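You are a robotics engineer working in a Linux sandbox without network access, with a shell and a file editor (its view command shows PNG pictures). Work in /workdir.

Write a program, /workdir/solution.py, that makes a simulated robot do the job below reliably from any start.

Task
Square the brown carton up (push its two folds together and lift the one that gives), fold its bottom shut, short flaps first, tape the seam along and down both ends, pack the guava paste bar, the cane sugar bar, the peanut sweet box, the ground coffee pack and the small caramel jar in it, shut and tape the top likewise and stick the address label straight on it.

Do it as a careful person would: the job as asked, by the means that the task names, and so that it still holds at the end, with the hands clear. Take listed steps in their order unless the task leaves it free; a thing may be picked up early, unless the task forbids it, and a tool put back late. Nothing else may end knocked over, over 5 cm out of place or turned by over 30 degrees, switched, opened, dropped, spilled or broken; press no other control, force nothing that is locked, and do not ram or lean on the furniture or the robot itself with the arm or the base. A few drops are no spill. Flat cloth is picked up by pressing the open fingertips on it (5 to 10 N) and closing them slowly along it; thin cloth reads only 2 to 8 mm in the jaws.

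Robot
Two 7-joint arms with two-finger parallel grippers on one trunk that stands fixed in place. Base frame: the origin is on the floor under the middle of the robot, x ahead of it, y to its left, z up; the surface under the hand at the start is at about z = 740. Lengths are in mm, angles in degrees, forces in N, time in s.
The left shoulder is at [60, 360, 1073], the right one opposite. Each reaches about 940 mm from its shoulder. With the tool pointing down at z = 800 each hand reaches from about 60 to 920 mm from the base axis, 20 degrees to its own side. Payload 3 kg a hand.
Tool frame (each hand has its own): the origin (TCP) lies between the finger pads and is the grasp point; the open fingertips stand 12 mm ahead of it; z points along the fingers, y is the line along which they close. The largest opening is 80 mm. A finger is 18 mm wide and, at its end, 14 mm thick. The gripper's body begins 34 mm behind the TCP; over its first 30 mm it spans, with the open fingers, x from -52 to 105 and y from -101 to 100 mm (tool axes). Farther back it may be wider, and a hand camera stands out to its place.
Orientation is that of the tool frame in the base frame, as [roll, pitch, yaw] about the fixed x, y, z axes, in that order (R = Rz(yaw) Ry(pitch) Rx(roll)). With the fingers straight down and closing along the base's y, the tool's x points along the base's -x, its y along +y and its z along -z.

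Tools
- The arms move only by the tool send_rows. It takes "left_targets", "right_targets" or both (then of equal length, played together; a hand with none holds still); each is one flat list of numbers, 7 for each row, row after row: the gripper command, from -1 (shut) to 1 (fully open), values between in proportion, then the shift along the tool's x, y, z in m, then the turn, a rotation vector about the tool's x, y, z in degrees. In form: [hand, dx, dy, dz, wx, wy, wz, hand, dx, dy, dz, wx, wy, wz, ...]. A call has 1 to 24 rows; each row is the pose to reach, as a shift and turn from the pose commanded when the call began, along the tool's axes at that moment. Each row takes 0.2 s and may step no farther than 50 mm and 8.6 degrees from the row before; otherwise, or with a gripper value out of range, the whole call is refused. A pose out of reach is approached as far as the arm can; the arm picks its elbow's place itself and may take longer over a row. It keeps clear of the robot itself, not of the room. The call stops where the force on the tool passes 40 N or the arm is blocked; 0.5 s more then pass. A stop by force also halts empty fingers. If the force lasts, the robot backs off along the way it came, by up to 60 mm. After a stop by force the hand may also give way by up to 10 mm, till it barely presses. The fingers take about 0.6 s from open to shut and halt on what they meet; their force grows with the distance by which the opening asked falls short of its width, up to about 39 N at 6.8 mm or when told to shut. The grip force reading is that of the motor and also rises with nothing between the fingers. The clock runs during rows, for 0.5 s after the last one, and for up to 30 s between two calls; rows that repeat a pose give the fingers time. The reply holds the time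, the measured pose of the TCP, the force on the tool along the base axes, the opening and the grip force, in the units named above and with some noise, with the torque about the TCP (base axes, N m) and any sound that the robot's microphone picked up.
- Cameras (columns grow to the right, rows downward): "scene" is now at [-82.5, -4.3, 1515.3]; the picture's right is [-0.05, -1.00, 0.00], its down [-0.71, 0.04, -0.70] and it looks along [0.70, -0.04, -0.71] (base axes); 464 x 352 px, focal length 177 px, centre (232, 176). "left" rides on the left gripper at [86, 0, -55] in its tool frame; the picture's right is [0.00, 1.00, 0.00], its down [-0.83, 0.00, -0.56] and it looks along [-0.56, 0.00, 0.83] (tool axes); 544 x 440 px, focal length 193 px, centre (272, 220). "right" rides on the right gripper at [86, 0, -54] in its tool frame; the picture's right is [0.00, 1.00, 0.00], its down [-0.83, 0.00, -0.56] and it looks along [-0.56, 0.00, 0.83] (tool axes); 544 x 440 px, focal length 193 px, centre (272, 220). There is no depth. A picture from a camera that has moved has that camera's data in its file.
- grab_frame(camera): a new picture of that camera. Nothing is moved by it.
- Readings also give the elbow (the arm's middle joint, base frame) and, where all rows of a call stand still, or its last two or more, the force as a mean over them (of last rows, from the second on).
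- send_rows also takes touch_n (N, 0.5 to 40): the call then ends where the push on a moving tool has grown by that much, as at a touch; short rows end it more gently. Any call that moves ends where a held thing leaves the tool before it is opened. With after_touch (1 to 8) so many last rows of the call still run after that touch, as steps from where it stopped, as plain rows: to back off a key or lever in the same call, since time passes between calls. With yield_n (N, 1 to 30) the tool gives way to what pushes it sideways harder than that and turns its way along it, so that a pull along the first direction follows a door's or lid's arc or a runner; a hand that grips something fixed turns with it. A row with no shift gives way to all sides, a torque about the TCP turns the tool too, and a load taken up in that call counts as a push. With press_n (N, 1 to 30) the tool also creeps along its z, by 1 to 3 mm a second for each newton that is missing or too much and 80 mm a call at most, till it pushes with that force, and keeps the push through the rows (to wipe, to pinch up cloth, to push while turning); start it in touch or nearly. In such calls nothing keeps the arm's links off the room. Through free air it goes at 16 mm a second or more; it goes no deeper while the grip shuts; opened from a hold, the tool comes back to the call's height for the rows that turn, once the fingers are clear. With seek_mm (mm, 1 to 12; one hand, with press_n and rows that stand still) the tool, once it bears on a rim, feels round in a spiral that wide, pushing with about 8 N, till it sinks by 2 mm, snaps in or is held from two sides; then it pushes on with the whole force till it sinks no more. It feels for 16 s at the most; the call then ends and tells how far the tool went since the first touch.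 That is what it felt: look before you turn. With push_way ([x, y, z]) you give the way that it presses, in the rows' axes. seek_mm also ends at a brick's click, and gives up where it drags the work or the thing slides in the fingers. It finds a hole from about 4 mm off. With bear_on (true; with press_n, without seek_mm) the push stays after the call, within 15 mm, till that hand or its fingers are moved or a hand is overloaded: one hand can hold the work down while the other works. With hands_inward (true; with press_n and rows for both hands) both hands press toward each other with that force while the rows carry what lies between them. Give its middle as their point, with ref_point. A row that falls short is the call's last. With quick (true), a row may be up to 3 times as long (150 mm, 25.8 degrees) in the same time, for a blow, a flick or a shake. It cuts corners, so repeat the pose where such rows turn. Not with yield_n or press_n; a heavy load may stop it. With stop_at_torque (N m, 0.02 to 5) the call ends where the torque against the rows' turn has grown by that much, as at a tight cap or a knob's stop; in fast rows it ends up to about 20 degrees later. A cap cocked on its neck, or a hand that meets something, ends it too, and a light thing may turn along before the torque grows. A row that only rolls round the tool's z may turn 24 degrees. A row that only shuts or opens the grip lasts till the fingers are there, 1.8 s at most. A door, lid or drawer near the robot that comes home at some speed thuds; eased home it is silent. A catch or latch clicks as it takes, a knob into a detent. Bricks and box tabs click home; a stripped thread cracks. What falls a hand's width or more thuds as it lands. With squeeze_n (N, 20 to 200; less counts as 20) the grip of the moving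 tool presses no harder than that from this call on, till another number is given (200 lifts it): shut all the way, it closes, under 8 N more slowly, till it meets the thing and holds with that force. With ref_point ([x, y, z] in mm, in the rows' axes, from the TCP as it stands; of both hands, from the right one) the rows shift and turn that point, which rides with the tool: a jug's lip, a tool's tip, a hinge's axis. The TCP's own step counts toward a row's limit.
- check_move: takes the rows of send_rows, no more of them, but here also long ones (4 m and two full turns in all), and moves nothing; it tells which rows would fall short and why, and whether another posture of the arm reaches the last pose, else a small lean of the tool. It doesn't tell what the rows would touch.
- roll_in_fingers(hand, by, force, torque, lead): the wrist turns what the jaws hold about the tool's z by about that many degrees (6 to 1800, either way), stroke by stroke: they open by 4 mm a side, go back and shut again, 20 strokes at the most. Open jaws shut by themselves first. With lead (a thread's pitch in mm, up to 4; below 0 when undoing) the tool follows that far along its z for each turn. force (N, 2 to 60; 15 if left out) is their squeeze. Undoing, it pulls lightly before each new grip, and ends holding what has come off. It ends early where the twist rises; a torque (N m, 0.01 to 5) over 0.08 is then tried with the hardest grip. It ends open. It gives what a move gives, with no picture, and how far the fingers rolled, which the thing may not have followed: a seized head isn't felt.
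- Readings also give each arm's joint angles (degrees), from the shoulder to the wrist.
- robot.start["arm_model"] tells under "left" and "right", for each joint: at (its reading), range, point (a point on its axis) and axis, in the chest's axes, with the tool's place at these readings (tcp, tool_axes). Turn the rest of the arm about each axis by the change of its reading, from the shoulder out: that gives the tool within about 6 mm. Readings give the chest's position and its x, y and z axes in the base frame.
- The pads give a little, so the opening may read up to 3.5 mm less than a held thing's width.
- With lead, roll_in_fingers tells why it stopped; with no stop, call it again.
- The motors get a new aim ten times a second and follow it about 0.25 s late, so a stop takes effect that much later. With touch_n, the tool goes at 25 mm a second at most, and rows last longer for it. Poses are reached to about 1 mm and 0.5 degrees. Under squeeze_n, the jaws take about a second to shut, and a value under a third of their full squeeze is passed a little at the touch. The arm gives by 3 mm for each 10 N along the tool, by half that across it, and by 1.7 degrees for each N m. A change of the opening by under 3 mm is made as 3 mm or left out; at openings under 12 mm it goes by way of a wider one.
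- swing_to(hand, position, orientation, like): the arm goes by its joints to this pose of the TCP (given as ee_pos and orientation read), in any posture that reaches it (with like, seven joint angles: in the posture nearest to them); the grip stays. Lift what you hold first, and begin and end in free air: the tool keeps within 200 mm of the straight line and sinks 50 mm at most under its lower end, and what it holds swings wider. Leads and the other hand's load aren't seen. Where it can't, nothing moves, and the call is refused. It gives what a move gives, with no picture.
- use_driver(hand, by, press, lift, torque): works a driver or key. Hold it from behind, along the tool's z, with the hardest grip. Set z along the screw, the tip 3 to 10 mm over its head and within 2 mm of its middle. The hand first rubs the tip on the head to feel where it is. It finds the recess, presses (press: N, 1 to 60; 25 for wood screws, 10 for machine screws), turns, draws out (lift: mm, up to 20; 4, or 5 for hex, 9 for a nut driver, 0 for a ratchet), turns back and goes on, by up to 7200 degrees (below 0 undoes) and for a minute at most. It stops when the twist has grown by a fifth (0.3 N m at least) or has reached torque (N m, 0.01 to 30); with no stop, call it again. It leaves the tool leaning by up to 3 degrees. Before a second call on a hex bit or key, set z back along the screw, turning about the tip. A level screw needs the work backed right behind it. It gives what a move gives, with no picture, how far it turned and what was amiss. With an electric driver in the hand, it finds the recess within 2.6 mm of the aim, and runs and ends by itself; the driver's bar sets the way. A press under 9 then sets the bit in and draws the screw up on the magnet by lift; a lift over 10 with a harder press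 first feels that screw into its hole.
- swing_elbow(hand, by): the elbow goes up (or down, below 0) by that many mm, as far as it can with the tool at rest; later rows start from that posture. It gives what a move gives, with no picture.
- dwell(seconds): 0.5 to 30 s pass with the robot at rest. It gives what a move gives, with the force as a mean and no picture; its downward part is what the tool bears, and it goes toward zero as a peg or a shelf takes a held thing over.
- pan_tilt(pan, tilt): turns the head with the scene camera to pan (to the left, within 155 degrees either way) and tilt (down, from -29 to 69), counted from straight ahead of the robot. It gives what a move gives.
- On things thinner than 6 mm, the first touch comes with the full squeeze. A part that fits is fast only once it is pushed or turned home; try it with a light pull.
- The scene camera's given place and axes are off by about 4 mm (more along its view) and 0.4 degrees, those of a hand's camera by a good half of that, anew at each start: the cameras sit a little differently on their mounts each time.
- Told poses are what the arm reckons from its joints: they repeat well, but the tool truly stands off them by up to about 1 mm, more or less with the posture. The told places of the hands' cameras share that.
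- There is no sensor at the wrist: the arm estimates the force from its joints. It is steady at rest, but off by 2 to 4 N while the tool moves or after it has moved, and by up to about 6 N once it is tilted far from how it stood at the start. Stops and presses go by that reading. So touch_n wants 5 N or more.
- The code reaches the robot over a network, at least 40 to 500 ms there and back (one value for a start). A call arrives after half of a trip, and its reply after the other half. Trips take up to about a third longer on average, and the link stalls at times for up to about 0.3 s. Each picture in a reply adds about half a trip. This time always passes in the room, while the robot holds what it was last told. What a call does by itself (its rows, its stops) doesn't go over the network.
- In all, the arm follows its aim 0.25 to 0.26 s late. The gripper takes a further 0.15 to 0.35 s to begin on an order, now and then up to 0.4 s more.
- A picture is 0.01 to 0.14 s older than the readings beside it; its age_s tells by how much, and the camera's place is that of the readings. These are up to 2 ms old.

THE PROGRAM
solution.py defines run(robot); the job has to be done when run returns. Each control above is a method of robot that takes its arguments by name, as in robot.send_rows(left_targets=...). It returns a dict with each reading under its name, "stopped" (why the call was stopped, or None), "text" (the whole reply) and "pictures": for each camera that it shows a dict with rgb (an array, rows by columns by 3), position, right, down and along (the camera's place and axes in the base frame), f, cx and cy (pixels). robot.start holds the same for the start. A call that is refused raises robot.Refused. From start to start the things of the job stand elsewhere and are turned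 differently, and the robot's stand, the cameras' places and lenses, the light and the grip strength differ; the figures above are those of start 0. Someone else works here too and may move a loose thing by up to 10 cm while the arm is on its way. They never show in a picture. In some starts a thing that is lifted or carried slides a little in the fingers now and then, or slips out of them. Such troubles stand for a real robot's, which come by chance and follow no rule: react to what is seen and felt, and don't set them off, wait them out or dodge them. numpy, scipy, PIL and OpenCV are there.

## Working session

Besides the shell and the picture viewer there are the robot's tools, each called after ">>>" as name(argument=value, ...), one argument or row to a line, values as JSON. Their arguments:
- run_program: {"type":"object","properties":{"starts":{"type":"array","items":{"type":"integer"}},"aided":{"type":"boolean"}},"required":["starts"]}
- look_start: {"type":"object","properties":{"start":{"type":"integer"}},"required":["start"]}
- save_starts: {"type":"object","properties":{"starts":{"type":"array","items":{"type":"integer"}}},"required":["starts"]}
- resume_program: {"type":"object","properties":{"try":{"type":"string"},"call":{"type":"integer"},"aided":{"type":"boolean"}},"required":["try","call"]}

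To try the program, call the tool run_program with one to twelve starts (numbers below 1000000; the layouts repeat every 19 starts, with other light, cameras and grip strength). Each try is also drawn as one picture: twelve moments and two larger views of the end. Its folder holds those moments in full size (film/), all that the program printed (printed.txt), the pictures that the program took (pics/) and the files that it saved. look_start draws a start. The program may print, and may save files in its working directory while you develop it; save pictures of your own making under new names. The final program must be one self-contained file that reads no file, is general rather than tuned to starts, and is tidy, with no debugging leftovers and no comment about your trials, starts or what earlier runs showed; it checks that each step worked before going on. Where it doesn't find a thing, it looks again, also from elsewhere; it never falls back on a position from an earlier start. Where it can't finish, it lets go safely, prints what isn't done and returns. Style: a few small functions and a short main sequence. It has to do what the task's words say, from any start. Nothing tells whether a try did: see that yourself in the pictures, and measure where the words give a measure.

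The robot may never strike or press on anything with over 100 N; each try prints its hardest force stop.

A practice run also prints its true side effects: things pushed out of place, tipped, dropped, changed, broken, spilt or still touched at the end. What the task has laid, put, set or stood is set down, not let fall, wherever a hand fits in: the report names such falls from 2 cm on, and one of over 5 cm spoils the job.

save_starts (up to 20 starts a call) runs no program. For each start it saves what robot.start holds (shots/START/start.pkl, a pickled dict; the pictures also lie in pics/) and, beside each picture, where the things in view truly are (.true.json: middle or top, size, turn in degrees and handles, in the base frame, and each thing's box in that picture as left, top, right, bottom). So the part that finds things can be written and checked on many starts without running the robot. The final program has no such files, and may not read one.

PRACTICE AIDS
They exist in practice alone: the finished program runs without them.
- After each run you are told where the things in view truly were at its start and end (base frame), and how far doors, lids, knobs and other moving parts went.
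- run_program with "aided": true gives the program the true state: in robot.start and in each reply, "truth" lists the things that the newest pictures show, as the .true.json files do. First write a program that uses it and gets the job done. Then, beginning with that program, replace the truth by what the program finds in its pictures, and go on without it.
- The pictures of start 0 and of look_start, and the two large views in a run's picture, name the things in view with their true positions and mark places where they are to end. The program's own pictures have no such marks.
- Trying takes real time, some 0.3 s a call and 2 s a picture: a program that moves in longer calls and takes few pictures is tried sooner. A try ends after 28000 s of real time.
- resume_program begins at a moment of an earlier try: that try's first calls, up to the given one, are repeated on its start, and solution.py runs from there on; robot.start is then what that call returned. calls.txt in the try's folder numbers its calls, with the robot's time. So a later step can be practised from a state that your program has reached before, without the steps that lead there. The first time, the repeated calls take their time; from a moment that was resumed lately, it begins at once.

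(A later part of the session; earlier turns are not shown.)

```bash
cd /workdir/dev; cat p/a_* p/b_* p/c_*
```

```text
"""Make up a carton, pack it, tape it shut and label it with a two-armed robot.

Lengths are in mm, angles in degrees and forces in N, in the robot's base frame.
A way point is (position, rotation, jaw opening); a None or missing entry stays as it is.
"""
from collections import namedtuple
from contextlib import suppress
from dataclasses import dataclass, replace
from functools import partial
from itertools import product

import cv2
import numpy as np
from scipy.ndimage import binary_erosion, binary_fill_holes
from scipy.spatial.transform import Rotation

X, Y, Z = np.eye(3)
TABLE = 740.0
SIDES = {"left": 1, "right": -1}
SHOULDERS = {hand: np.array([60.0, 360 * side, 1073]) for hand, side in SIDES.items()}
RESTS = {hand: np.array([620.0, 330 * side, 1100]) for hand, side in SIDES.items()}


class Failed(Exception):
    """A step did not work."""


def require(condition, complaint):
    if not condition:
        raise Failed(complaint)


# ---------------------------------------------------------------- geometry

def vec(*values):
    return np.array(values, float)


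def unit(v):
    return v / np.linalg.norm(v)


def cs(angle):
    return np.cos(np.radians(angle)), np.sin(np.radians(angle))


def heading(yaw):
    return vec(*cs(yaw), 0)


def bearing(v):
    return np.degrees(np.arctan2(v[1], v[0]))


def turn(axis, angle):
    return cv2.Rodrigues(axis * np.radians(angle))[0]


def frame(z, x):
    """Axes with that z, and x as near to the given one as it can be."""
    z = unit(z)
    x = unit(x - z * (x @ z))
    return np.column_stack([x, np.cross(z, x), z])


def down(camera, pitch=0.0, roll=0.0):
    """Fingers down, the camera toward a level direction and raised by pitch."""
    c, s = cs(pitch)
    return turn(camera, roll) @ frame(s * camera - c * Z, camera)


def raised(point, height):
    return (point[0] + height * Z, *point[1:])


def steps(start, end, step):
    return np.linspace(start, end, int(np.ceil(abs(end - start) / step)) + 1)


def roomiest(options, clearance, enough):
    """The first option that leaves room enough, else the one that leaves most."""
    tried = []
    for option in options:
        tried.append((clearance(option), option))
        if tried[-1][0] >= enough:
            break
    return max(tried, key=lambda result: result[0])[1]


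# ---------------------------------------------------------------- the arms

class Linkage:
    """An arm's joints, after the robot's own model of them."""

    def __init__(self, start, hand):
        model, chest = start["arm_model"][hand], vec(*start["chest position"])
        self.hand, self.zero, self.axes = hand, vec(*model["at"]), np.array(model["axis"], float)
        self.points, self.tcp, self.tool = model["point"] + chest, model["tcp"] + chest, np.transpose(model["tool_axes"])
        self.low, self.high = np.transpose(model["range"])
        self.low[3] = 30  # the elbow is as good as stretched there
        self.low[4], self.high[4] = -105, 105  # farther on, the wrist has flipped over

    def forward(self, angles):
        """The tool's pose, and how each joint moves it."""
        R, shift, points, axes = np.eye(3), np.zeros(3), [], []
        for point, axis, angle in zip(self.points, self.axes, angles - self.zero):
            points.append(R @ point + shift)
            axes.append(R @ axis)
            R = turn(axes[-1], angle) @ R
            shift = points[-1] - R @ point
        p = R @ self.tcp + shift
        return p, R @ self.tool, np.vstack([np.cross(axes, p - points).T / 300, np.transpose(axes)])

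    def reach(self, angles, p, R):
        """Joint angles near the given ones that give a pose, and how far they keep from their ends and a straight wrist."""
        for _ in range(20):
            there, axes, jacobian = self.forward(angles)
            error = np.r_[(p - there) / 300, cv2.Rodrigues(R @ axes.T)[0].ravel()]
            if np.linalg.norm(error) < 0.004:
                return angles, min(*(angles - self.low), *(self.high - angles), 8 + abs(angles[5]))
            push = np.linalg.solve(jacobian @ jacobian.T + 0.001 * np.eye(6), error)
            angles = angles + np.degrees(jacobian.T @ push) * min(1, 0.4 / np.linalg.norm(error))
        return angles, -90

    def usual(self, p, R, swivel=0):
        """Roughly the joint angles for a pose with the elbow up, or swivelled aside."""
        azimuth = -SIDES[self.hand] * bearing(p - 200 * R[:, 2] - SHOULDERS[self.hand])
        last = azimuth + SIDES[self.hand] * bearing(-R[:, 0])
        return vec(azimuth - 0.7 * swivel, 25, swivel, 105, 0, 60, (last + 225) % 360 - 225)

    def posture(self, ways):
        """The joint angles in which to begin these way points, and how far they then keep from their ends."""
        def trial(swivel):
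            results = [(self.usual(*ways[0][:2], swivel), 90)]
            for way in ways:
                results.append(self.reach(results[-1][0], *way[:2]))
            return results[1][0], min(margin for _, margin in results)

        return roomiest(map(trial, (0, 35, -35)), lambda result: result[1], 20)


class Arms:
    """Leads the hands through way points and keeps the newest readings."""

    def __init__(self, robot):
        self.robot, self.last, self.sounds, self.fallen = robot, robot.start, [], False
        self.linkage = {hand: Linkage(robot.start, hand) for hand in SIDES}
        self.aim = {hand: (*self.pose(hand), 0 if self.last[hand + "_finger_force"] > 8
                           else self.width(hand)) for hand in SIDES}

    def pose(self, hand):
        angles = self.last[hand + "_orientation"]
        return (vec(*self.last[hand + "_ee_pos"]),
                Rotation.from_euler("xyz", angles, degrees=True).as_matrix())

    def force(self, hand):
        return vec(*self.last[hand + "_force"])

    def width(self, hand):
        return min(80.0, self.last[hand + "_width"])

    def call(self, tool, hands, **arguments):
        """Use a tool that moves. True if it ended at a touch that was asked for."""
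        self.last = getattr(self.robot, tool)(**arguments)
        text, stopped = self.last["text"], self.last["stopped"] or ""
        for line in text.splitlines():
            if line.startswith("heard:"):
                self.sounds += line[6:].replace(",", " ").split()
        for hand in hands:
            self.aim[hand] = (*self.pose(hand), self.aim[hand][2])
        if "left the tool" in stopped:
            self.fallen = True
            raise Failed("it slipped out of the fingers")
        if "as much as was asked" in stopped:
            return True
        require(not stopped, stopped)
        return False

    def play(self, paths, **options):
        """Send way points, one for each row, as one call."""
        before = dict(self.aim)
        for hand, path in paths.items():
            origin, axes, _ = before[hand]
            options[hand + "_targets"] = [round(float(value), 6) for p, R, opening in path for value in (
                opening / 40 - 1, *axes.T @ (p - origin) / 1000,
                *Rotation.from_matrix(axes.T @ R).as_rotvec(degrees=True))]
            self.aim[hand] = path[-1]
        if self.call("send_rows", paths, **options):
            return True
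        for hand, path in paths.items():
            p, R, opening = path[-1]
            (there, axes), force = self.pose(hand), self.force(hand)
            if "out of reach" in self.last["text"]:
                require(np.linalg.norm(there - p) < 8 and np.trace(axes.T @ R) > 2.995, "a pose was out of reach")
            elif "press_n" in options:
                way = before[hand][1] @ options.get("push_way", Z)
                self.aim[hand] = (there + way * max(0, -force @ way) / 2.7, R, opening)
            elif np.linalg.norm(there - p) < 15 and (
                    np.linalg.norm(p - before[hand][0]) < 60 or np.linalg.norm(force) > 5):
                self.aim[hand] = path[-1]
        return False

    def move(self, left=None, right=None, step=35.0, swivel=7.5, **options):
        """Go through way points in straight lines, step and swivel being the most for a row."""
        goals = {hand: way if isinstance(way, list) else [way]
                 for hand, way in (("left", left), ("right", right)) if way is not None}
        paths = {hand: [self.aim[hand]] for hand in goals}
        for i in range(max(map(len, goals.values()))):
            legs = {}
            for hand, way in goals.items():
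                start, given = paths[hand][-1], (*way[min(i, len(way) - 1)], None, None)
                p, R, opening = (old if new is None else new for old, new in zip(start, given))
                legs[hand] = (start, p - start[0], Rotation.from_matrix(start[1].T @ R).as_rotvec(), opening)
            rows = int(np.ceil(max(max(1, np.linalg.norm(shift) / step, np.degrees(np.linalg.norm(spin)) / swivel)
                                   for _, shift, spin, _ in legs.values()) - 1e-6))
            for (hand, (start, shift, spin, opening)), k in product(legs.items(), np.arange(1, rows + 1) / rows):
                paths[hand].append((start[0] + k * shift, start[1] @ Rotation.from_rotvec(k * spin).as_matrix(), opening))
        return any(self.play({hand: path[i:i + 24] for hand, path in paths.items()}, **options)
                   for i in range(1, len(paths[hand]), 24))

    def shift(self, hand, by, **options):
        return self.move(**{hand: (self.aim[hand][0] + by,)}, **options)

    def grip(self, hand, opening):
        self.move(**{hand: [(None, None, opening)] * 5})

    def press(self, hand, force, way, rows=8, **options):
        """Creep along a direction until the hand pushes with that force."""
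        self.move(**{hand: [self.aim[hand]] * rows}, **self.pushing(hand, force, way), **options)

    def rub(self, hand, by, force, way, **options):
        """Shift the hand while it pushes along another direction."""
        self.shift(hand, by, **self.pushing(hand, force, way), **options)

    def pushing(self, hand, force, way):
        return dict(press_n=force, push_way=(self.aim[hand][1].T @ way).tolist())

    def withdraw(self, hand):
        """Go up and over to the hand's own side, as far as the arm gets without turning the hand."""
        p = self.aim[hand][0]
        nearer = p - 40 * unit((p - SHOULDERS[hand]) * (1, 1, 0)) * (p[2] > 900)
        height = np.clip(p[2] + 100, 1080, max(1200, p[2]))
        for place in (nearer, RESTS[hand]):
            with suppress(Failed):
                self.move(**{hand: (vec(*place[:2], height),)}, step=20)

    def swing(self, hand, position, rotation, like=None):
        """Go to a pose in free air by the joints, if need be by way of the hand's resting place."""
        def go(p, R, posture):
            self.call("swing_to", [hand], hand=hand, position=p.tolist(), like=[*map(float, posture)],
                      orientation=Rotation.from_matrix(R).as_euler("xyz", degrees=True).tolist())

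        linkage = self.linkage[hand]
        like = linkage.usual(position, rotation) if like is None else like
        try:
            go(position, rotation, like)
        except self.robot.Refused:
            self.withdraw(hand)
            now, rest = vec(*self.last[hand + "_joint angles"]), linkage.posture([(RESTS[hand], down(-X))])[0]
            for angles in np.linspace(now, rest, 2 + int(abs(now - rest).max() / 70))[1:]:
                (x, y, z), R, _ = linkage.forward(angles)
                with suppress(self.robot.Refused):
                    go(vec(x, y, max(z, 1050)), R, angles)
            go(position, rotation, like)

    def carry(self, hand, position, rotation):
        """Go to a pose in a straight line if the joints allow it, else up and round by the joints."""
        p, R, _ = self.aim[hand]
        angles, spin = vec(*self.last[hand + "_joint angles"]), cv2.Rodrigues(R.T @ rotation)[0]
        for k in np.linspace(0, 1, 9)[1:]:
            angles, margin = self.linkage[hand].reach(angles, p + k * (position - p), R @ cv2.Rodrigues(k * spin)[0])
            if margin < 8:
                self.move(**{hand: lifted(self.aim[hand])})
                self.swing(hand, position + 120 * Z, rotation)
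                break
        self.move(**{hand: (position, rotation)})

    def lower(self, hand, position):
        """Go down to a place, or until the load stands on something."""
        for _ in range(4):
            height = self.aim[hand][0][2]
            if not self.move(**{hand: (position,)}, step=5, touch_n=10) or self.aim[hand][0][2] > height - 3:
                return

    def elbow(self, hand, height):
        self.call("swing_elbow", [], hand=hand, by=float(height - self.last[hand + "_elbow"][2]))

    def park(self, *hands):
        for hand in hands or SIDES:
            self.swing(hand, RESTS[hand], down(-X))


# ---------------------------------------------------------------- shapes

Block = namedtuple("Block", "middle half axes")
CORNERS = np.array(list(product((-1, 1), repeat=3)), float)


def block(middle, size, axes=np.eye(3)):
    return Block(vec(*middle), vec(*size) / 2, axes)


def drum(middle, diameter, height):
    return [block(middle, (diameter, 0.27 * diameter, height), turn(Z, a)) for a in range(0, 180, 30)]


def placed(blocks, origin, axes):
    return [Block(origin + axes @ b.middle, b.half, axes @ b.axes) for b in blocks]


def corners(b):
    return b.middle + (CORNERS * b.half) @ b.axes.T


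def skin(b, spacing=12):
    """Points spread over a block's faces."""
    grid = np.array(list(product(*(steps(-h, h, spacing) for h in b.half))))
    return b.middle + grid[np.isclose(abs(grid), b.half).any(1)] @ b.axes.T


def gap(points, blocks):
    """The least distance from points to blocks, below 0 where they enter one."""
    beyond = [abs((points - b.middle) @ b.axes) - b.half for b in blocks]
    return min(((np.linalg.norm(np.maximum(d, 0), axis=1) + np.minimum(d.max(1), 0)).min() for d in beyond),
               default=np.inf)


HAND = np.vstack([skin(b) for b in (
    block((0, 0, -72), (56, 200, 76)), block((-37, 0, -63), (30, 30, 43)),
    block((88, 0, -63), (33, 20, 43)), *drum((0, 0, -220), 96, 220)[::2])])
TABLE_TOP = block((870, 0, TABLE - 50), (700, 1600, 100))
FINGER = skin(block((0, 0, -11), (18, 14, 46)), 8)


def room(way, blocks):
    """How far a hand keeps from blocks at these way points."""
    return min((gap(np.vstack([HAND, FINGER + (opening / 2 + 7) * Y, FINGER - (opening / 2 + 7) * Y]) @ R.T + p, blocks)
                for p, R, opening in way), default=np.inf)


def nearest_first(wanted, low, high, step=5):
    return sorted(steps(low, high, step), key=lambda value: abs(value - wanted))


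Form = namedtuple("Form", "coloured solid", defaults=[()])


@dataclass(frozen=True)
class Thing:
    """A rigid thing on the table. Its form is given about a point of the table's top."""
    x: float
    y: float
    yaw: float
    form: Form

    def at(self, along, across, height):
        return vec(self.x, self.y, TABLE) + turn(Z, self.yaw) @ (along, across, height)

    def blocks(self):
        """The parts that show its colour."""
        return placed(self.form.coloured, self.at(0, 0, 0), turn(Z, self.yaw))

    def body(self):
        return placed(self.form.solid, self.at(0, 0, 0), turn(Z, self.yaw))

    def distance(self, other):
        return np.hypot(self.x - other.x, self.y - other.y)


END, SIDE, WALL, FLAP, CARD = 122.0, 86.5, 101.0, 85.0, 4.0
RIMS = {"lying": TABLE, "bottom up": TABLE + FLAP + WALL + 1, "upright": TABLE + WALL + 2}


@dataclass(frozen=True)
class Carton:
    """The carton. Standing, u runs along its seam and w to the left of that; lying, u runs through it.

    corner is the angle between its walls. near and far (short), left and right (long) are the
    angles of the upper flaps: 0 straight up, 90 shut, below 0 spread outward.
    """
    x: float
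    y: float
    yaw: float
    stance: str
    corner: float = 90.0
    near: float = 0.0
    far: float = 0.0
    left: float = 0.0
    right: float = 0.0

    @property
    def u(self):
        return heading(self.yaw)

    @property
    def w(self):
        return heading(self.yaw + 90)

    @property
    def across(self):
        """From the middle to the left wall's middle."""
        return SIDE * heading(self.yaw + self.corner)

    def at(self, u, w, z):
        """A point by its place from the middle of the rim (lying: of the table under the carton)."""
        return vec(self.x, self.y, RIMS[self.stance] + z) + u * self.u + w * self.w

    def blocks(self):
        across = heading(self.corner)
        depth = WALL + (0 if self.stance == "upright" else FLAP)
        parts = [block((0, 0, 2 - depth), (2 * END, 2 * SIDE, CARD))] if self.stance == "upright" else []
        for foot, along, half, sunk, angle in (
                (-END * X, across, SIDE, CARD, self.near), (END * X, -across, SIDE, CARD, self.far),
                (SIDE * across, X, END, 0, self.left), (-SIDE * across, -X, END, 0, self.right)):
            wall = frame(Z, along)
            flap = turn(along, angle) @ wall
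            parts += [block(foot - depth / 2 * Z, (2 * half, CARD, depth), wall),
                      block(foot - sunk * Z + FLAP / 2 * flap[:, 2], (2 * half - 6, CARD, FLAP), flap)]
        if self.stance == "lying":
            return placed(parts, self.at(-WALL / 2, 0, 4 + SIDE * across[1]), frame(-self.u, -self.w))
        return placed(parts, self.at(0, 0, 0), turn(Z, self.yaw))


def bar(length, width, height):
    return [block((0, 0, height / 2), (length, width, height))]


GUN, LABEL = "tape gun", "address label"
COFFEE, PEANUT, GUAVA = "ground coffee pack", "peanut sweet box", "guava paste bar"
CANE, JAR = "cane sugar bar", "small caramel jar"
GOODS = {COFFEE: (95, 52, 38), PEANUT: (90, 45, 34), GUAVA: (95, 48, 32), CANE: (85, 50, 28), JAR: (52, 52, 60)}
HANDLE = block((4, 0, 29), (124, 22, 28))
PAPER = block((0, 0, 75), (114, 76, 0.4))
GUN_BODY = [HANDLE, *drum((129.5, 29.5, 29), 108, 58), block((155, -15, 29), (180, 54, 58))]
GUN_ON_PLATE = Form([HANDLE, *drum((129.5, 29.5, 56), 76, 4)], GUN_BODY)
GUN_UPSET = Form([block((-14, 0, 25), (80, 20, 24)), block((130, -52, 52), (46, 16, 4))],
                 placed(GUN_BODY, 58 * Z, turn(X, 180)))
FORMS = {**{name: [Form(bar(*GOODS[name]), bar(*GOODS[name]))] for name in (COFFEE, PEANUT, GUAVA)},
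         CANE: [Form([block((0, 0, 26), (85, 50, 4))], bar(*GOODS[CANE]))],
         JAR: [Form(drum((0, 0, 56), 50, 8), drum((0, 0, 30), 52, 60))],
         GUN: [GUN_ON_PLATE, GUN_UPSET],
         LABEL: [Form([PAPER], [PAPER, block((26, 0, 37.5), (118, 120, 75))])]}
# ---------------------------------------------------------------- seeing

def above(value, level, width):
    return np.clip((value - level) / width, -1, 1)


def both(*tests):
    return np.min(tests, axis=0)


def surround(image):
    """The median over a wide patch about each pixel."""
    return cv2.medianBlur(np.uint8(np.clip(40 * image + 20.5, 0, 255)), 151) / 40 - 0.5


def is_yellow(red, yellow, light):
    """Gloss and overexposure make it paler and greener."""
    return both(above(yellow - red, 0.3, 0.12), above(red + 0.3 * (yellow + light), -0.12, 0.06),
                above(yellow + 0.3 * light, 0.27, 0.1))


COLOURS = {
    "card": lambda red, yellow, light: both(above(yellow - 0.22 * red, 0.08, 0.03), above(red, -0.06, 0.05)),
    GUN: lambda red, yellow, light: both(above(red, 0.55, 0.15), above(-yellow, -0.3, 0.1)),
    LABEL: lambda red, yellow, light: both(above(light, 0.3, 0.2), above(-yellow, -0.1, 0.05)),
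    GUAVA: lambda red, yellow, light: both(above(red - 0.6 * surround(red), 0.3, 0.15), above(-yellow, -0.25, 0.1)),
    CANE: lambda red, yellow, light: both(above(light, 0.28, 0.15), above(red - yellow, -0.34, 0.08), above(-red, -0.2, 0.08)),
    COFFEE: lambda red, yellow, light: both(above(-red, 0.16, 0.08), above(yellow, -0.02, 0.05), above(-light, -0.3, 0.1)),
    PEANUT: is_yellow,
    JAR: is_yellow,
}


class View:
    """A hand camera's picture as redness, yellowness and lightness, counted from those of the table."""

    def __init__(self, picture):
        self.picture = picture
        rgb = cv2.GaussianBlur(np.float32(picture["rgb"]), (0, 0), 0.6)
        r, g, b = np.log(rgb[:int(picture["cy"] + 0.25 * picture["f"])] + 4).transpose(2, 0, 1)
        self.tints = np.dstack([r - g, g - b, (r + g + b) / 3])
        for far, side in ((880, 540), (1220, 720)):
            table = self.sample(self.tints, plane(TABLE, 10, far, side), np.nan).reshape(-1, 3)
            table = table[np.isfinite(table[:, 0])]
            if len(table) > 400:
                break
        dull = table[:, 0] + table[:, 1]
        self.tints[..., :2] -= np.median(table[dull <= np.percentile(dull, 40), :2], axis=0)
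        self.tints[..., 2] -= surround(self.tints[..., 2])

    def project(self, points):
        """Columns and rows, whole numbers being the pixels' middles."""
        p = self.picture
        right, low, depth = ((points - p["position"]) @ vec(*p[axis]) for axis in ("right", "down", "along"))
        scale = p["f"] / np.maximum(depth, 1)
        return np.stack([p["cx"] - 0.5 + right * scale, p["cy"] - 0.5 + low * scale], -1)

    def shows(self, blocks):
        """Whether none of them is cut off by the picture's lower edge."""
        return all(self.project(corners(b))[:, 1].max() < len(self.tints) for b in blocks)

    def sample(self, image, points, outside=0.0):
        return cv2.remap(image, np.float32(self.project(points)), None, cv2.INTER_LINEAR, borderValue=(outside,) * 3)

    def evidence(self, colour):
        """From -1 to 1 for each pixel: how well it has that colour, print and creases aside."""
        found = np.float32(COLOURS[colour](*self.tints.transpose(2, 0, 1)))
        found = cv2.morphologyEx(found, cv2.MORPH_CLOSE, np.ones((3, 3) if colour == "card" else (7, 7)))
        inside = binary_erosion(binary_fill_holes(found > 0))
        return np.where(inside, np.float32(1), found)


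def plane(height, spacing, far, side=720):
    """A grid over the table from its near edge on, at a height."""
    x, y = np.meshgrid(np.arange(520, far, spacing), np.arange(-side, side, spacing), indexing="ij")
    return np.dstack([x, y, np.full(x.shape, height)])


def outline(shape, polygons):
    mask = np.zeros(shape, np.uint8)
    for points in polygons:
        cv2.fillConvexPoly(mask, cv2.convexHull(np.int32(np.clip(points, -1e4, 1e4) * 16)), 1, shift=4)
    return mask


Cover = namedtuple("Cover", "score area thing")


def fit(views, colour, *guesses, **strides):
    """Adjust the named fields of a thing until its outline covers its colour in all views.

    Of several guesses the first counts, unless a later one comes out clearly better.
    Gives the thing and the share of its outline that has the colour.
    """
    maps = [cv2.resize(view.evidence(colour), None, fx=2, fy=2) for view in views]

    def cover(thing):
        points = np.array([corners(b) for b in thing.blocks()])
        masks = [outline(image.shape, 2 * view.project(points) + 0.5) for view, image in zip(views, maps)]
        areas = [cv2.countNonZero(mask) for mask in masks]
        return Cover(sum(cv2.mean(image, mask)[0] * area for image, mask, area in zip(maps, masks, areas)),
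                     sum(areas), thing)

    def climb(thing, scales):
        best = cover(thing)
        for scale in scales:
            for _ in range(12):
                before = best
                for (name, stride), sign in product(strides.items(), (scale, -scale)):
                    moved = replace(best.thing, **{name: getattr(best.thing, name) + sign * stride})
                    best = max(best, cover(moved), key=lambda result: result.score)
                if best is before:
                    break
        return best

    rough = [climb(guess, (1, 1 / 2, 1 / 4)) for guess in guesses]
    best = max(rough, key=lambda result: result.score + 0.015 * result.area * (result is rough[0]))
    best = climb(best.thing, (1 / 8, 1 / 16, 1 / 32))
    return best.thing, (1 + best.score / max(best.area, 1)) / 2


def search(view, colour, form, yaws, hidden=(), far=970.0, spacing=4):
    """Slide a form over the table at these yaws: where it fits its colour best, and how well."""
    shape = form.coloured
    grid = plane(TABLE + max(corners(b)[:, 2].max() for b in shape), spacing, far)
    found = np.maximum(view.evidence(colour), 0)
    found[outline(found.shape, [view.project(corners(b)) for b in hidden]) > 0] = 0
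    found = view.sample(found, grid)
    reach = int(max(np.linalg.norm(corners(b)[:, :2], axis=1).max() for b in shape) / spacing) + 5
    best = (-np.inf, None)
    for yaw in yaws:
        inner = outline((2 * reach + 1,) * 2, [corners(b)[:, 1::-1] / spacing + reach
                                               for b in placed(shape, np.zeros(3), turn(Z, yaw))])
        ring = cv2.dilate(inner, np.ones((7, 7))) - inner
        score = cv2.filter2D(found, -1, inner / inner.sum() - 1.3 * ring / ring.sum(), borderType=cv2.BORDER_CONSTANT)
        if score.max() > best[0]:
            best = (score.max(), Thing(*grid.reshape(-1, 3)[score.argmax(), :2], yaw, form))
    return best[1], best[0]


def left_edge(view):
    """How far to the left the table's own colour goes."""
    strip = plane(TABLE, 8, 900)
    tints = np.median(view.sample(view.tints, strip, 1.0), axis=0)
    other = (abs(tints) @ (1, 1, 0.4) > 0.22) & (strip[0, :, 1] > 400)
    return strip[0, other, 1].min(initial=720)
```

```bash
cd /workdir/dev; cat p/d_* p/e_* p/f_*
```

```text
# ---------------------------------------------------------------- finding things

# Where to look from (y toward the hand's own side), and how far to tilt the hand.
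LOOKOUTS = ((620, 330, 1100, 0), (700, 480, 1060, 0), (800, 260, 1100, 12), (560, 100, 1200, 0))


def fit_thing(view, name, guess):
    return fit([view], name, guess, x=8, y=8, yaw=0 if name == JAR else 6)


def spot(view, name, hidden):
    """The thing as it lies in a view, or None."""
    yaws = {JAR: [0], LABEL: range(-60, 61, 10), GUN: range(-180, 180, 10)}.get(name, range(-90, 90, 10))
    found = [(1.15, None)]
    for doubt, form in zip((0, 0.12), FORMS[name]):
        tried = []
        for _ in range(3):
            guess, score = search(view, name, form, yaws, hidden + tried, view.picture["position"][0] + 440)
            thing, share = fit_thing(view, name, guess)
            share *= view.shows(thing.blocks())
            if score + share > 1.45:
                return thing
            found.append((score + share - doubt if score > 0.35 and share > 0.65 else 0, thing))
            tried += guess.blocks()
    return max(found, key=lambda result: result[0])[1]


def lifted(way, height=960):
    """A way point above a grasp, high enough to clear the flaps and near enough to be reached."""
    (x, y, z), R, *_ = way
    return vec(min(x, 800), y, max(z, height)), R


def grasp_ways(way):
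    """From high above to the grasp, and up again."""
    p, R, _ = way
    return [(p - 130 * R[:, 2] + 90 * Z, R), (p - 130 * R[:, 2], R), (p, R), (p + 40 * Z, R), lifted(way)]


class Bench(Arms):
    """The arms, with what their cameras have found on the table."""

    def __init__(self, robot):
        super().__init__(robot)
        self.things, self.carton, self.gun_place, self.taken = {}, None, None, None

    def view(self, hand):
        return View(self.robot.grab_frame(camera=hand)["pictures"][hand])

    def lookouts(self, *hands):
        """Views of the table from one place after another."""
        for x, y, z, tilt in LOOKOUTS:
            for hand in hands:
                place = vec(x, SIDES[hand] * max(y, 200 * (len(hands) - 1)), z)
                if np.linalg.norm(self.aim[hand][0] - place) > 5:
                    self.swing(hand, place, down(-X, -tilt))
            yield [self.view(hand) for hand in hands]

    def obstacles(self, *but):
        return [b for name, thing in self.things.items() if name not in but for b in thing.body()]

    def find(self, *names):
        """Look for things that lie on one side of the table."""
        missing = list(names)
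        for (view,) in self.lookouts("left" if names[0] in GOODS else "right"):
            for name in list(missing):
                thing = spot(view, name, self.carton.blocks() + self.obstacles(*missing))
                if thing:
                    self.things[name] = thing
                    missing.remove(name)
            if not missing:
                return
        raise Failed("not to be seen: " + ", ".join(missing))

    def around(self, name):
        return self.obstacles(name) + self.carton.blocks()

    def grasp_room(self, hand, way, obstacles, ease=2.0):
        """The room that the hand has at a grasp, or the arm's joints (at ease mm a degree) where that is less."""
        p, R, opening = way
        free = room([(p - back * R[:, 2], R, opening) for back in (0, 60, 130)], [*obstacles, TABLE_TOP])
        if free < -10:
            return free - 50
        margin = self.linkage[hand].posture(grasp_ways(way))[1] - 5
        return min(free, 2 * margin, ease * margin)

    def approach(self, hand, name, grasp, like=None):
        """Hover before a thing, seeing that it still lies there. Gives the way point that grasps it."""
        for _ in range(4):
            before = self.things[name]
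            way = grasp(before)
            high, hover, *_ = grasp_ways(way)
            self.swing(hand, *high, like or self.linkage[hand].posture(grasp_ways(way))[0])
            self.move(**{hand: (*hover, way[2])})
            self.things[name], share = fit_thing(self.view(hand), name, before)
            if share < 0.72:
                self.shift(hand, 90 * Z)
                self.find(name)
            elif before.distance(self.things[name]) < 12:
                return grasp(self.things[name])
        raise Failed(f"the {name} does not stay in its place")

    def take(self, hand, way, width, leeway=4):
        """Move in, shut the fingers and see that something of that width is between them."""
        p, R, opening = way
        self.move(**{hand: (p - 40 * R[:, 2], R, opening)})
        require(not self.move(**{hand: way}, step=5, touch_n=14), "something is in the way of the fingers")
        self.grip(hand, 0)
        if abs(self.width(hand) + 1 - width) > leeway:
            self.grip(hand, opening)
            raise Failed("the fingers have missed")
        self.taken, self.fallen = way, False

    def find_flat_carton(self):
        for views in self.lookouts(*SIDES):
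            guess = max((search(view, "card", Form(bar(272, 412, 12)), range(-30, 31, 10)) for view in views),
                        key=lambda result: result[1])[0]
            self.carton, share = fit(views, "card", Carton(guess.x, guess.y, guess.yaw, "lying", 2), x=16, y=16, yaw=6)
            if share > 0.9:
                return self.carton
        raise Failed("the carton is not to be seen")

    def measure_carton(self, turns=(), **expected):
        """Look at the carton from both sides, allowing that it has turned or that a flap has stayed behind."""
        before, pose = self.carton, dict(x=12, y=12, yaw=6, corner=8)
        bends = {} if before.stance == "lying" else dict(near=16, far=16, left=16, right=16)
        for height in (1190, 1250):
            for hand, side in SIDES.items():
                self.swing(hand, vec(600, before.y + 220 * side, height), down(side * Y, -22))
            views = [self.view(hand) for hand in SIDES]
            guess = fit(views, "card", replace(before, **expected), **pose)[0] if expected else before
            turned = [replace(guess, yaw=guess.yaw + angle) for angle in turns]
            stayed = [replace(guess, **{flap: getattr(before, flap)}) for flap in expected
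                      if expected[flap] * getattr(before, flap) < -100]
            seen, share = fit(views, "card", guess, *turned, *stayed, **pose, **bends)
            if share > 0.88:
                self.carton = seen
                return seen
        raise Failed("the carton does not look as it should")


# ---------------------------------------------------------------- squaring the carton

def astride(carton, fold, corner):
    """The right hand over the lying tube's upper right edge: one finger on its side, one above its top.

    fold tells how far to the left of the carton's middle the fold on the table lies.
    """
    (c, s), lean = cs(corner), np.interp(corner, (40, 60), (-0.04, 0.12))
    R = frame(lean * carton.w - 0.36 * carton.u - Z, -heading(carton.yaw + 40))
    lower = 80 * R[2, 1]
    tip = carton.at(15, fold - 242 - 170 * c + lower * min(c / s, lean), max(4 + 170 * s - lower, 4))
    return tip - R @ (-9, -40, 12), R, 80


def at_folds(carton, corner, apart=0):
    """Both hands' fingers against the lying carton's folds while it opens to that corner angle.

    A steep wall meets the left hand's body instead of its fingers. The hand draws back
    for that at first; once the wall is too steep to wedge it, the carton slides instead.
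    """
    def overhang(angle):
        return max(9, 54 - 55 / np.tan(np.radians(angle)))

    left = 120 + 85 * cs(carton.corner)[0] + overhang(np.clip(corner + 3, carton.corner, max(68, carton.corner)))
    fold = left - overhang(corner) + 5 * (corner > carton.corner)
    return dict(left=(carton.at(0, left + apart, 13.5), down(carton.w), 50),
                right=astride(carton, fold - apart, corner))


def above_by(ways, height):
    return {hand: raised(way, height) for hand, way in ways.items()}


def in_turn(*ways):
    """Way points for both hands, one after another, as a list for each hand."""
    return {hand: [way[hand] for way in ways] for hand in ways[0]}


def flat_clearance(carton, obstacles):
    """How far the flat carton, and the hands that open it, keep from obstacles."""
    sheet = block(carton.at(0, 0, 6), (WALL + 2 * FLAP, 2 * (END + SIDE), 12))
    hands = [*at_folds(carton, 2, 12).values(), at_folds(carton, 92, 12)["left"]]
    return min(room(hands, obstacles), gap(skin(sheet, 20), obstacles))


def flat_spot(obstacles):
    options = [Carton(586, y, 0, "lying", 2) for y in nearest_first(-90, -130, 130)]
    return roomiest(options, lambda option: flat_clearance(option, obstacles), 12)


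def slide_flat(bench):
    """Slide the flat carton under the fingertips to its spot."""
    def fingertips(carton):
        return {hand: (carton.at(-30, 120 * side, 22.5 - 0.75 * side), down(-carton.u), 60)
                for hand, side in SIDES.items()}

    goal = flat_spot(bench.obstacles())
    for _ in range(4):
        carton = bench.find_flat_carton()
        if np.hypot(carton.x - goal.x, carton.y - goal.y) < 8 and abs(carton.yaw) < 3:
            return
        bench.move(**in_turn(above_by(fingertips(carton), 140), above_by(fingertips(carton), 12)))
        bench.move(**fingertips(carton), step=4)
        bench.move(**fingertips(goal), step=15, swivel=2)
        bench.move(**above_by(fingertips(goal), 150))
    raise Failed("the flat carton does not follow the fingers")


def open_out(bench):
    """Push the folds together and lift the one that gives until the side walls stand upright."""
    carton, corner = bench.carton, bench.carton.corner
    start = at_folds(carton, corner, 12)
    for hand, (p, R, _) in start.items():
        bench.swing(hand, p + 160 * Z, R)
    bench.move(**above_by(start, 30))
    bench.move(**start, step=8)
    bench.move(**at_folds(carton, corner), step=4)
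    if corner < 25:
        bench.press("right", np.interp(corner, (10, 25), (27, 18)), carton.w)
    for higher, force in ((5, 27), (9, 27), (16, 27), (25, 25), (34, 20)):
        if higher > corner + 1:
            rise = 170 * (cs(higher)[1] - cs(corner)[1])
            bench.rub("right", rise * Z, force, carton.w, step=rise / 6)
            corner = higher
    miss = bench.aim["right"][0] - at_folds(carton, corner + 0.1)["right"][0]

    def on_arc(angle):
        ways = at_folds(carton, angle)
        p, R, opening = ways["right"]
        return dict(ways, right=(p + miss * np.interp(angle, (72, 92), (1, 0)), R, opening))

    bench.move(**in_turn(*(on_arc(angle) for angle in (*steps(2, 70, 2.6), *steps(71.3, 92, 1.3)) if angle > corner + 1)))
    bench.press("right", 18, -Z, bear_on=True)
    require(bench.pose("right")[0][2] > TABLE + 168, "the carton has not opened")


def overbend(bench):
    """Bend the upright tube past square as far as it goes, since the creases spring back."""
    carton = bench.carton
    upright = bench.pose("right")[0]
    fold = (upright - astride(carton, 0, 90)[0]) @ carton.w
    bench.shift("left", 16 * carton.w + 16 * Z, step=6)
    bench.move(left=[raised(bench.aim["left"], 200), (carton.at(0, fold + 200, 300),)])
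    for first, last, force in ((90, 110, 17), (110, 132, 12)):
        arc = np.array([astride(carton, fold, corner)[0] for corner in steps(first, last, 2)])
        bench.move(right=[(p,) for p in bench.aim["right"][0] + arc[1:] - arc[0]], **bench.pushing("right", force, -Z))
    bench.press("right", 20, -Z, rows=10)
    there = bench.pose("right")[0]
    bent = 90 + np.degrees(np.arccos(min(1, 1 + (there - upright)[2] / 170)))
    fold = (there - astride(carton, 0, bent)[0]) @ carton.w
    bench.move(right=[raised(astride(carton, fold, corner), 6) for corner in steps(bent, 66, 4)])
    bench.shift("right", 160 * Z)
    bench.carton = replace(carton, y=carton.at(0, fold - 145, 0)[1], corner=72)


def square_up(bench):
    if bench.carton.corner > 2:
        bench.measure_carton()
    if bench.carton.corner < 8:
        slide_flat(bench)
    bench.carton = replace(bench.carton, corner=max(bench.carton.corner, 2.5))
    open_out(bench)
    overbend(bench)
    require(bench.measure_carton().corner > 55, "the carton has sprung back")


def work_spot(bench):
    """The standing carton, turned so that both arms get at its ends and placed clear of the gun."""
    y = max(-25, gun_stand(bench, bench.obstacles(GUN)).at(GRIP, 0, 0)[1] + 262)
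    return dict(x=626, y=y, yaw=np.interp(y, (-30, 70), (-45, -39)))


def stand_up(bench):
    """Take the lying tube by its upper bottom flap and stand it with that end up."""
    carton = bench.carton
    goal = Carton(**work_spot(bench), stance="bottom up", corner=carton.corner)
    p, R = carton.at(-121, -SIDE * cs(carton.corner)[0], 175), frame(carton.u, -carton.w)
    bench.park("left")
    bench.move(right=[(p + 170 * Z, down(-carton.u), 40), (p - 36 * carton.u + 120 * Z, R),
                      (p - 36 * carton.u,), (p,)])
    bench.grip("right", 0)
    require(bench.width("right") > 1.2, "the flap is not between the fingers")
    bench.shift("right", 170 * Z, step=25)
    hanging = goal.at(0, 0, 158) - goal.across
    bench.move(right=[(hanging + 60 * Y, down(-Y)), (hanging, down(-goal.u))])
    bench.move(right=(goal.at(0, 0, FLAP - 10) - goal.across,), step=10)
    bench.grip("right", 28)
    bench.shift("right", 120 * Z)
    bench.carton = goal
    bench.measure_carton()


# ---------------------------------------------------------------- the flaps

def on_flap(carton, hand, kind, angle, lean=0.0, radius=66.0, face=1):
    """Fingertips on the outer (1) or inner (-1) face of the long or short flap on that hand's side."""
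    if kind == "long":
        out, hinge = SIDES[hand] * carton.w, carton.at(0, 0, 0) + SIDES[hand] * carton.across
    else:
        out, hinge = -SIDES[hand] * carton.u, carton.at(-SIDES[hand] * END, 0, -CARD)
    (c, s), R = cs(angle), down(out, -lean)
    normal = face * (c * out + s * Z)
    return hinge + radius * (c * Z - s * out) + (2 + 9 * abs(normal @ R[:, 0])) * normal - 12 * R[:, 2], R, 50


def spread(bench, kind):
    """Bend a pair of upright flaps outward so far that they stay there."""
    carton = bench.carton
    skew = 0.1 * (kind == "long")  # the left hand's camera needs more room

    def inside(angle):
        lean = np.interp(angle, (-40, 0), (0, 12))
        return {hand: on_flap(carton, hand, kind, angle * (1 + skew * side), lean, face=-1)
                for hand, side in SIDES.items()}

    first = 10 + np.clip(max((carton.left, carton.right) if kind == "long" else (carton.near, carton.far)), 2, 12)
    for hand, (p, R, _) in inside(first).items():
        bench.swing(hand, p + vec(0, 60 * SIDES[hand], 130), R)
    bench.move(**in_turn(above_by(inside(first), 70), *map(inside, steps(first, -102, 6))))
    clear = {hand: (p + vec(-40, 0, 125),) for hand, (p, _, _) in inside(-40).items()}
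    bench.move(**in_turn(*map(inside, (-80, -60, -40)), clear))


def fold_short_flaps(bench):
    """Fold both short flaps in together, past shut, since they spring back half of the way."""
    carton = bench.carton

    def outside(angle):
        lean = np.interp(angle, (0, 60, 105, 135), (0, 12, 15, 2))
        radius = np.interp(angle, (-60, 0, 90, 135), (79, 68, 58, 50))
        return {hand: on_flap(carton, hand, "short", angle, lean, radius) for hand in SIDES}

    first = min(carton.near, carton.far, 0) - 14
    reach = END + 26 + FLAP * cs(first + 104)[0]
    for hand, (p, R, _) in outside(first).items():
        beside = vec(*carton.at(-SIDES[hand] * reach, 0, 0)[:2], p[2])
        bench.swing(hand, beside + 125 * Z, R)
        bench.move(**{hand: (beside, R, 50)})
    bench.move(**in_turn(*map(outside, steps(first, 105, 5))))
    bench.move(**in_turn(*map(outside, steps(109, 127, 4))), touch_n=12)
    bench.move(**in_turn(*map(outside, range(105, 40, -10)), above_by(outside(45), 60)))
    bench.move(left=(carton.at(-120, 100, 170),), right=(carton.at(120, -150, 170),))


def fold_long_flaps(bench):
    """Hold the short flaps flat with the left fingertips and fold the long flaps over them."""
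    carton = bench.carton

    def outside(hand, angle):
        lean, radius = np.interp(angle, (-60, 0, 60), (10, 25, 38)), np.interp(angle, (-60, -20, 10, 60), (66, 74, 74, 52))
        return on_flap(carton, hand, "long", angle, lean, radius)

    def fold(hand):
        beside = carton.at(0, 190 * SIDES[hand], 20)
        bench.move(**{hand: [(beside + 110 * Z, *outside(hand, -70)[1:]), (beside,)]})
        for first, last in ((-70, 16), (22, 52), (58, 93)):
            require(np.linalg.norm(bench.force(hand)) < 20, "a long flap jams")
            bench.move(**{**bench.aim, hand: [outside(hand, angle) for angle in steps(first, last, 5)]})

    bench.swing("left", carton.at(0, 100, 170), down(carton.w, -8))
    bench.swing("right", carton.at(0, -190, 170), outside("right", -70)[1])
    bench.move(left=[(carton.at(0, 64, 130), None, 80), (carton.at(0, 64, 65),)])
    bench.move(left=(carton.at(0, 64, 5),), step=8)
    fold("right")
    bench.move(left=[(carton.at(0, 64, 70),), (carton.at(0, 100, 130),)])
    fold("left")
    bench.move(**{hand: [*(outside(hand, angle) for angle in range(80, 10, -10)),
                         (carton.at(-30, 130 * side, 170), down(side * carton.w))] for hand, side in SIDES.items()})


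def spread_long_flaps(bench):
    spread(bench, "long")
    carton = bench.measure_carton(left=-50, right=-50)
    require(max(carton.left, carton.right) < -30, "the long flaps do not stay spread")


def spread_short_flaps(bench):
    spread(bench, "short")
    carton = bench.measure_carton(near=-50, far=-50)
    require(max(carton.near, carton.far) < -30, "the short flaps do not stay spread")


def shut_short_flaps(bench):
    if bench.carton.stance == "upright":
        bench.measure_carton()
    fold_short_flaps(bench)
    carton = bench.measure_carton(near=64, far=64)
    require(min(carton.near, carton.far) > 40, "the short flaps do not stay in")


def shut_long_flaps(bench):
    fold_long_flaps(bench)
    carton = bench.measure_carton(near=75, far=75, left=45, right=45)
    require(min(carton.left, carton.right) > 25, "the long flaps do not stay in")
```

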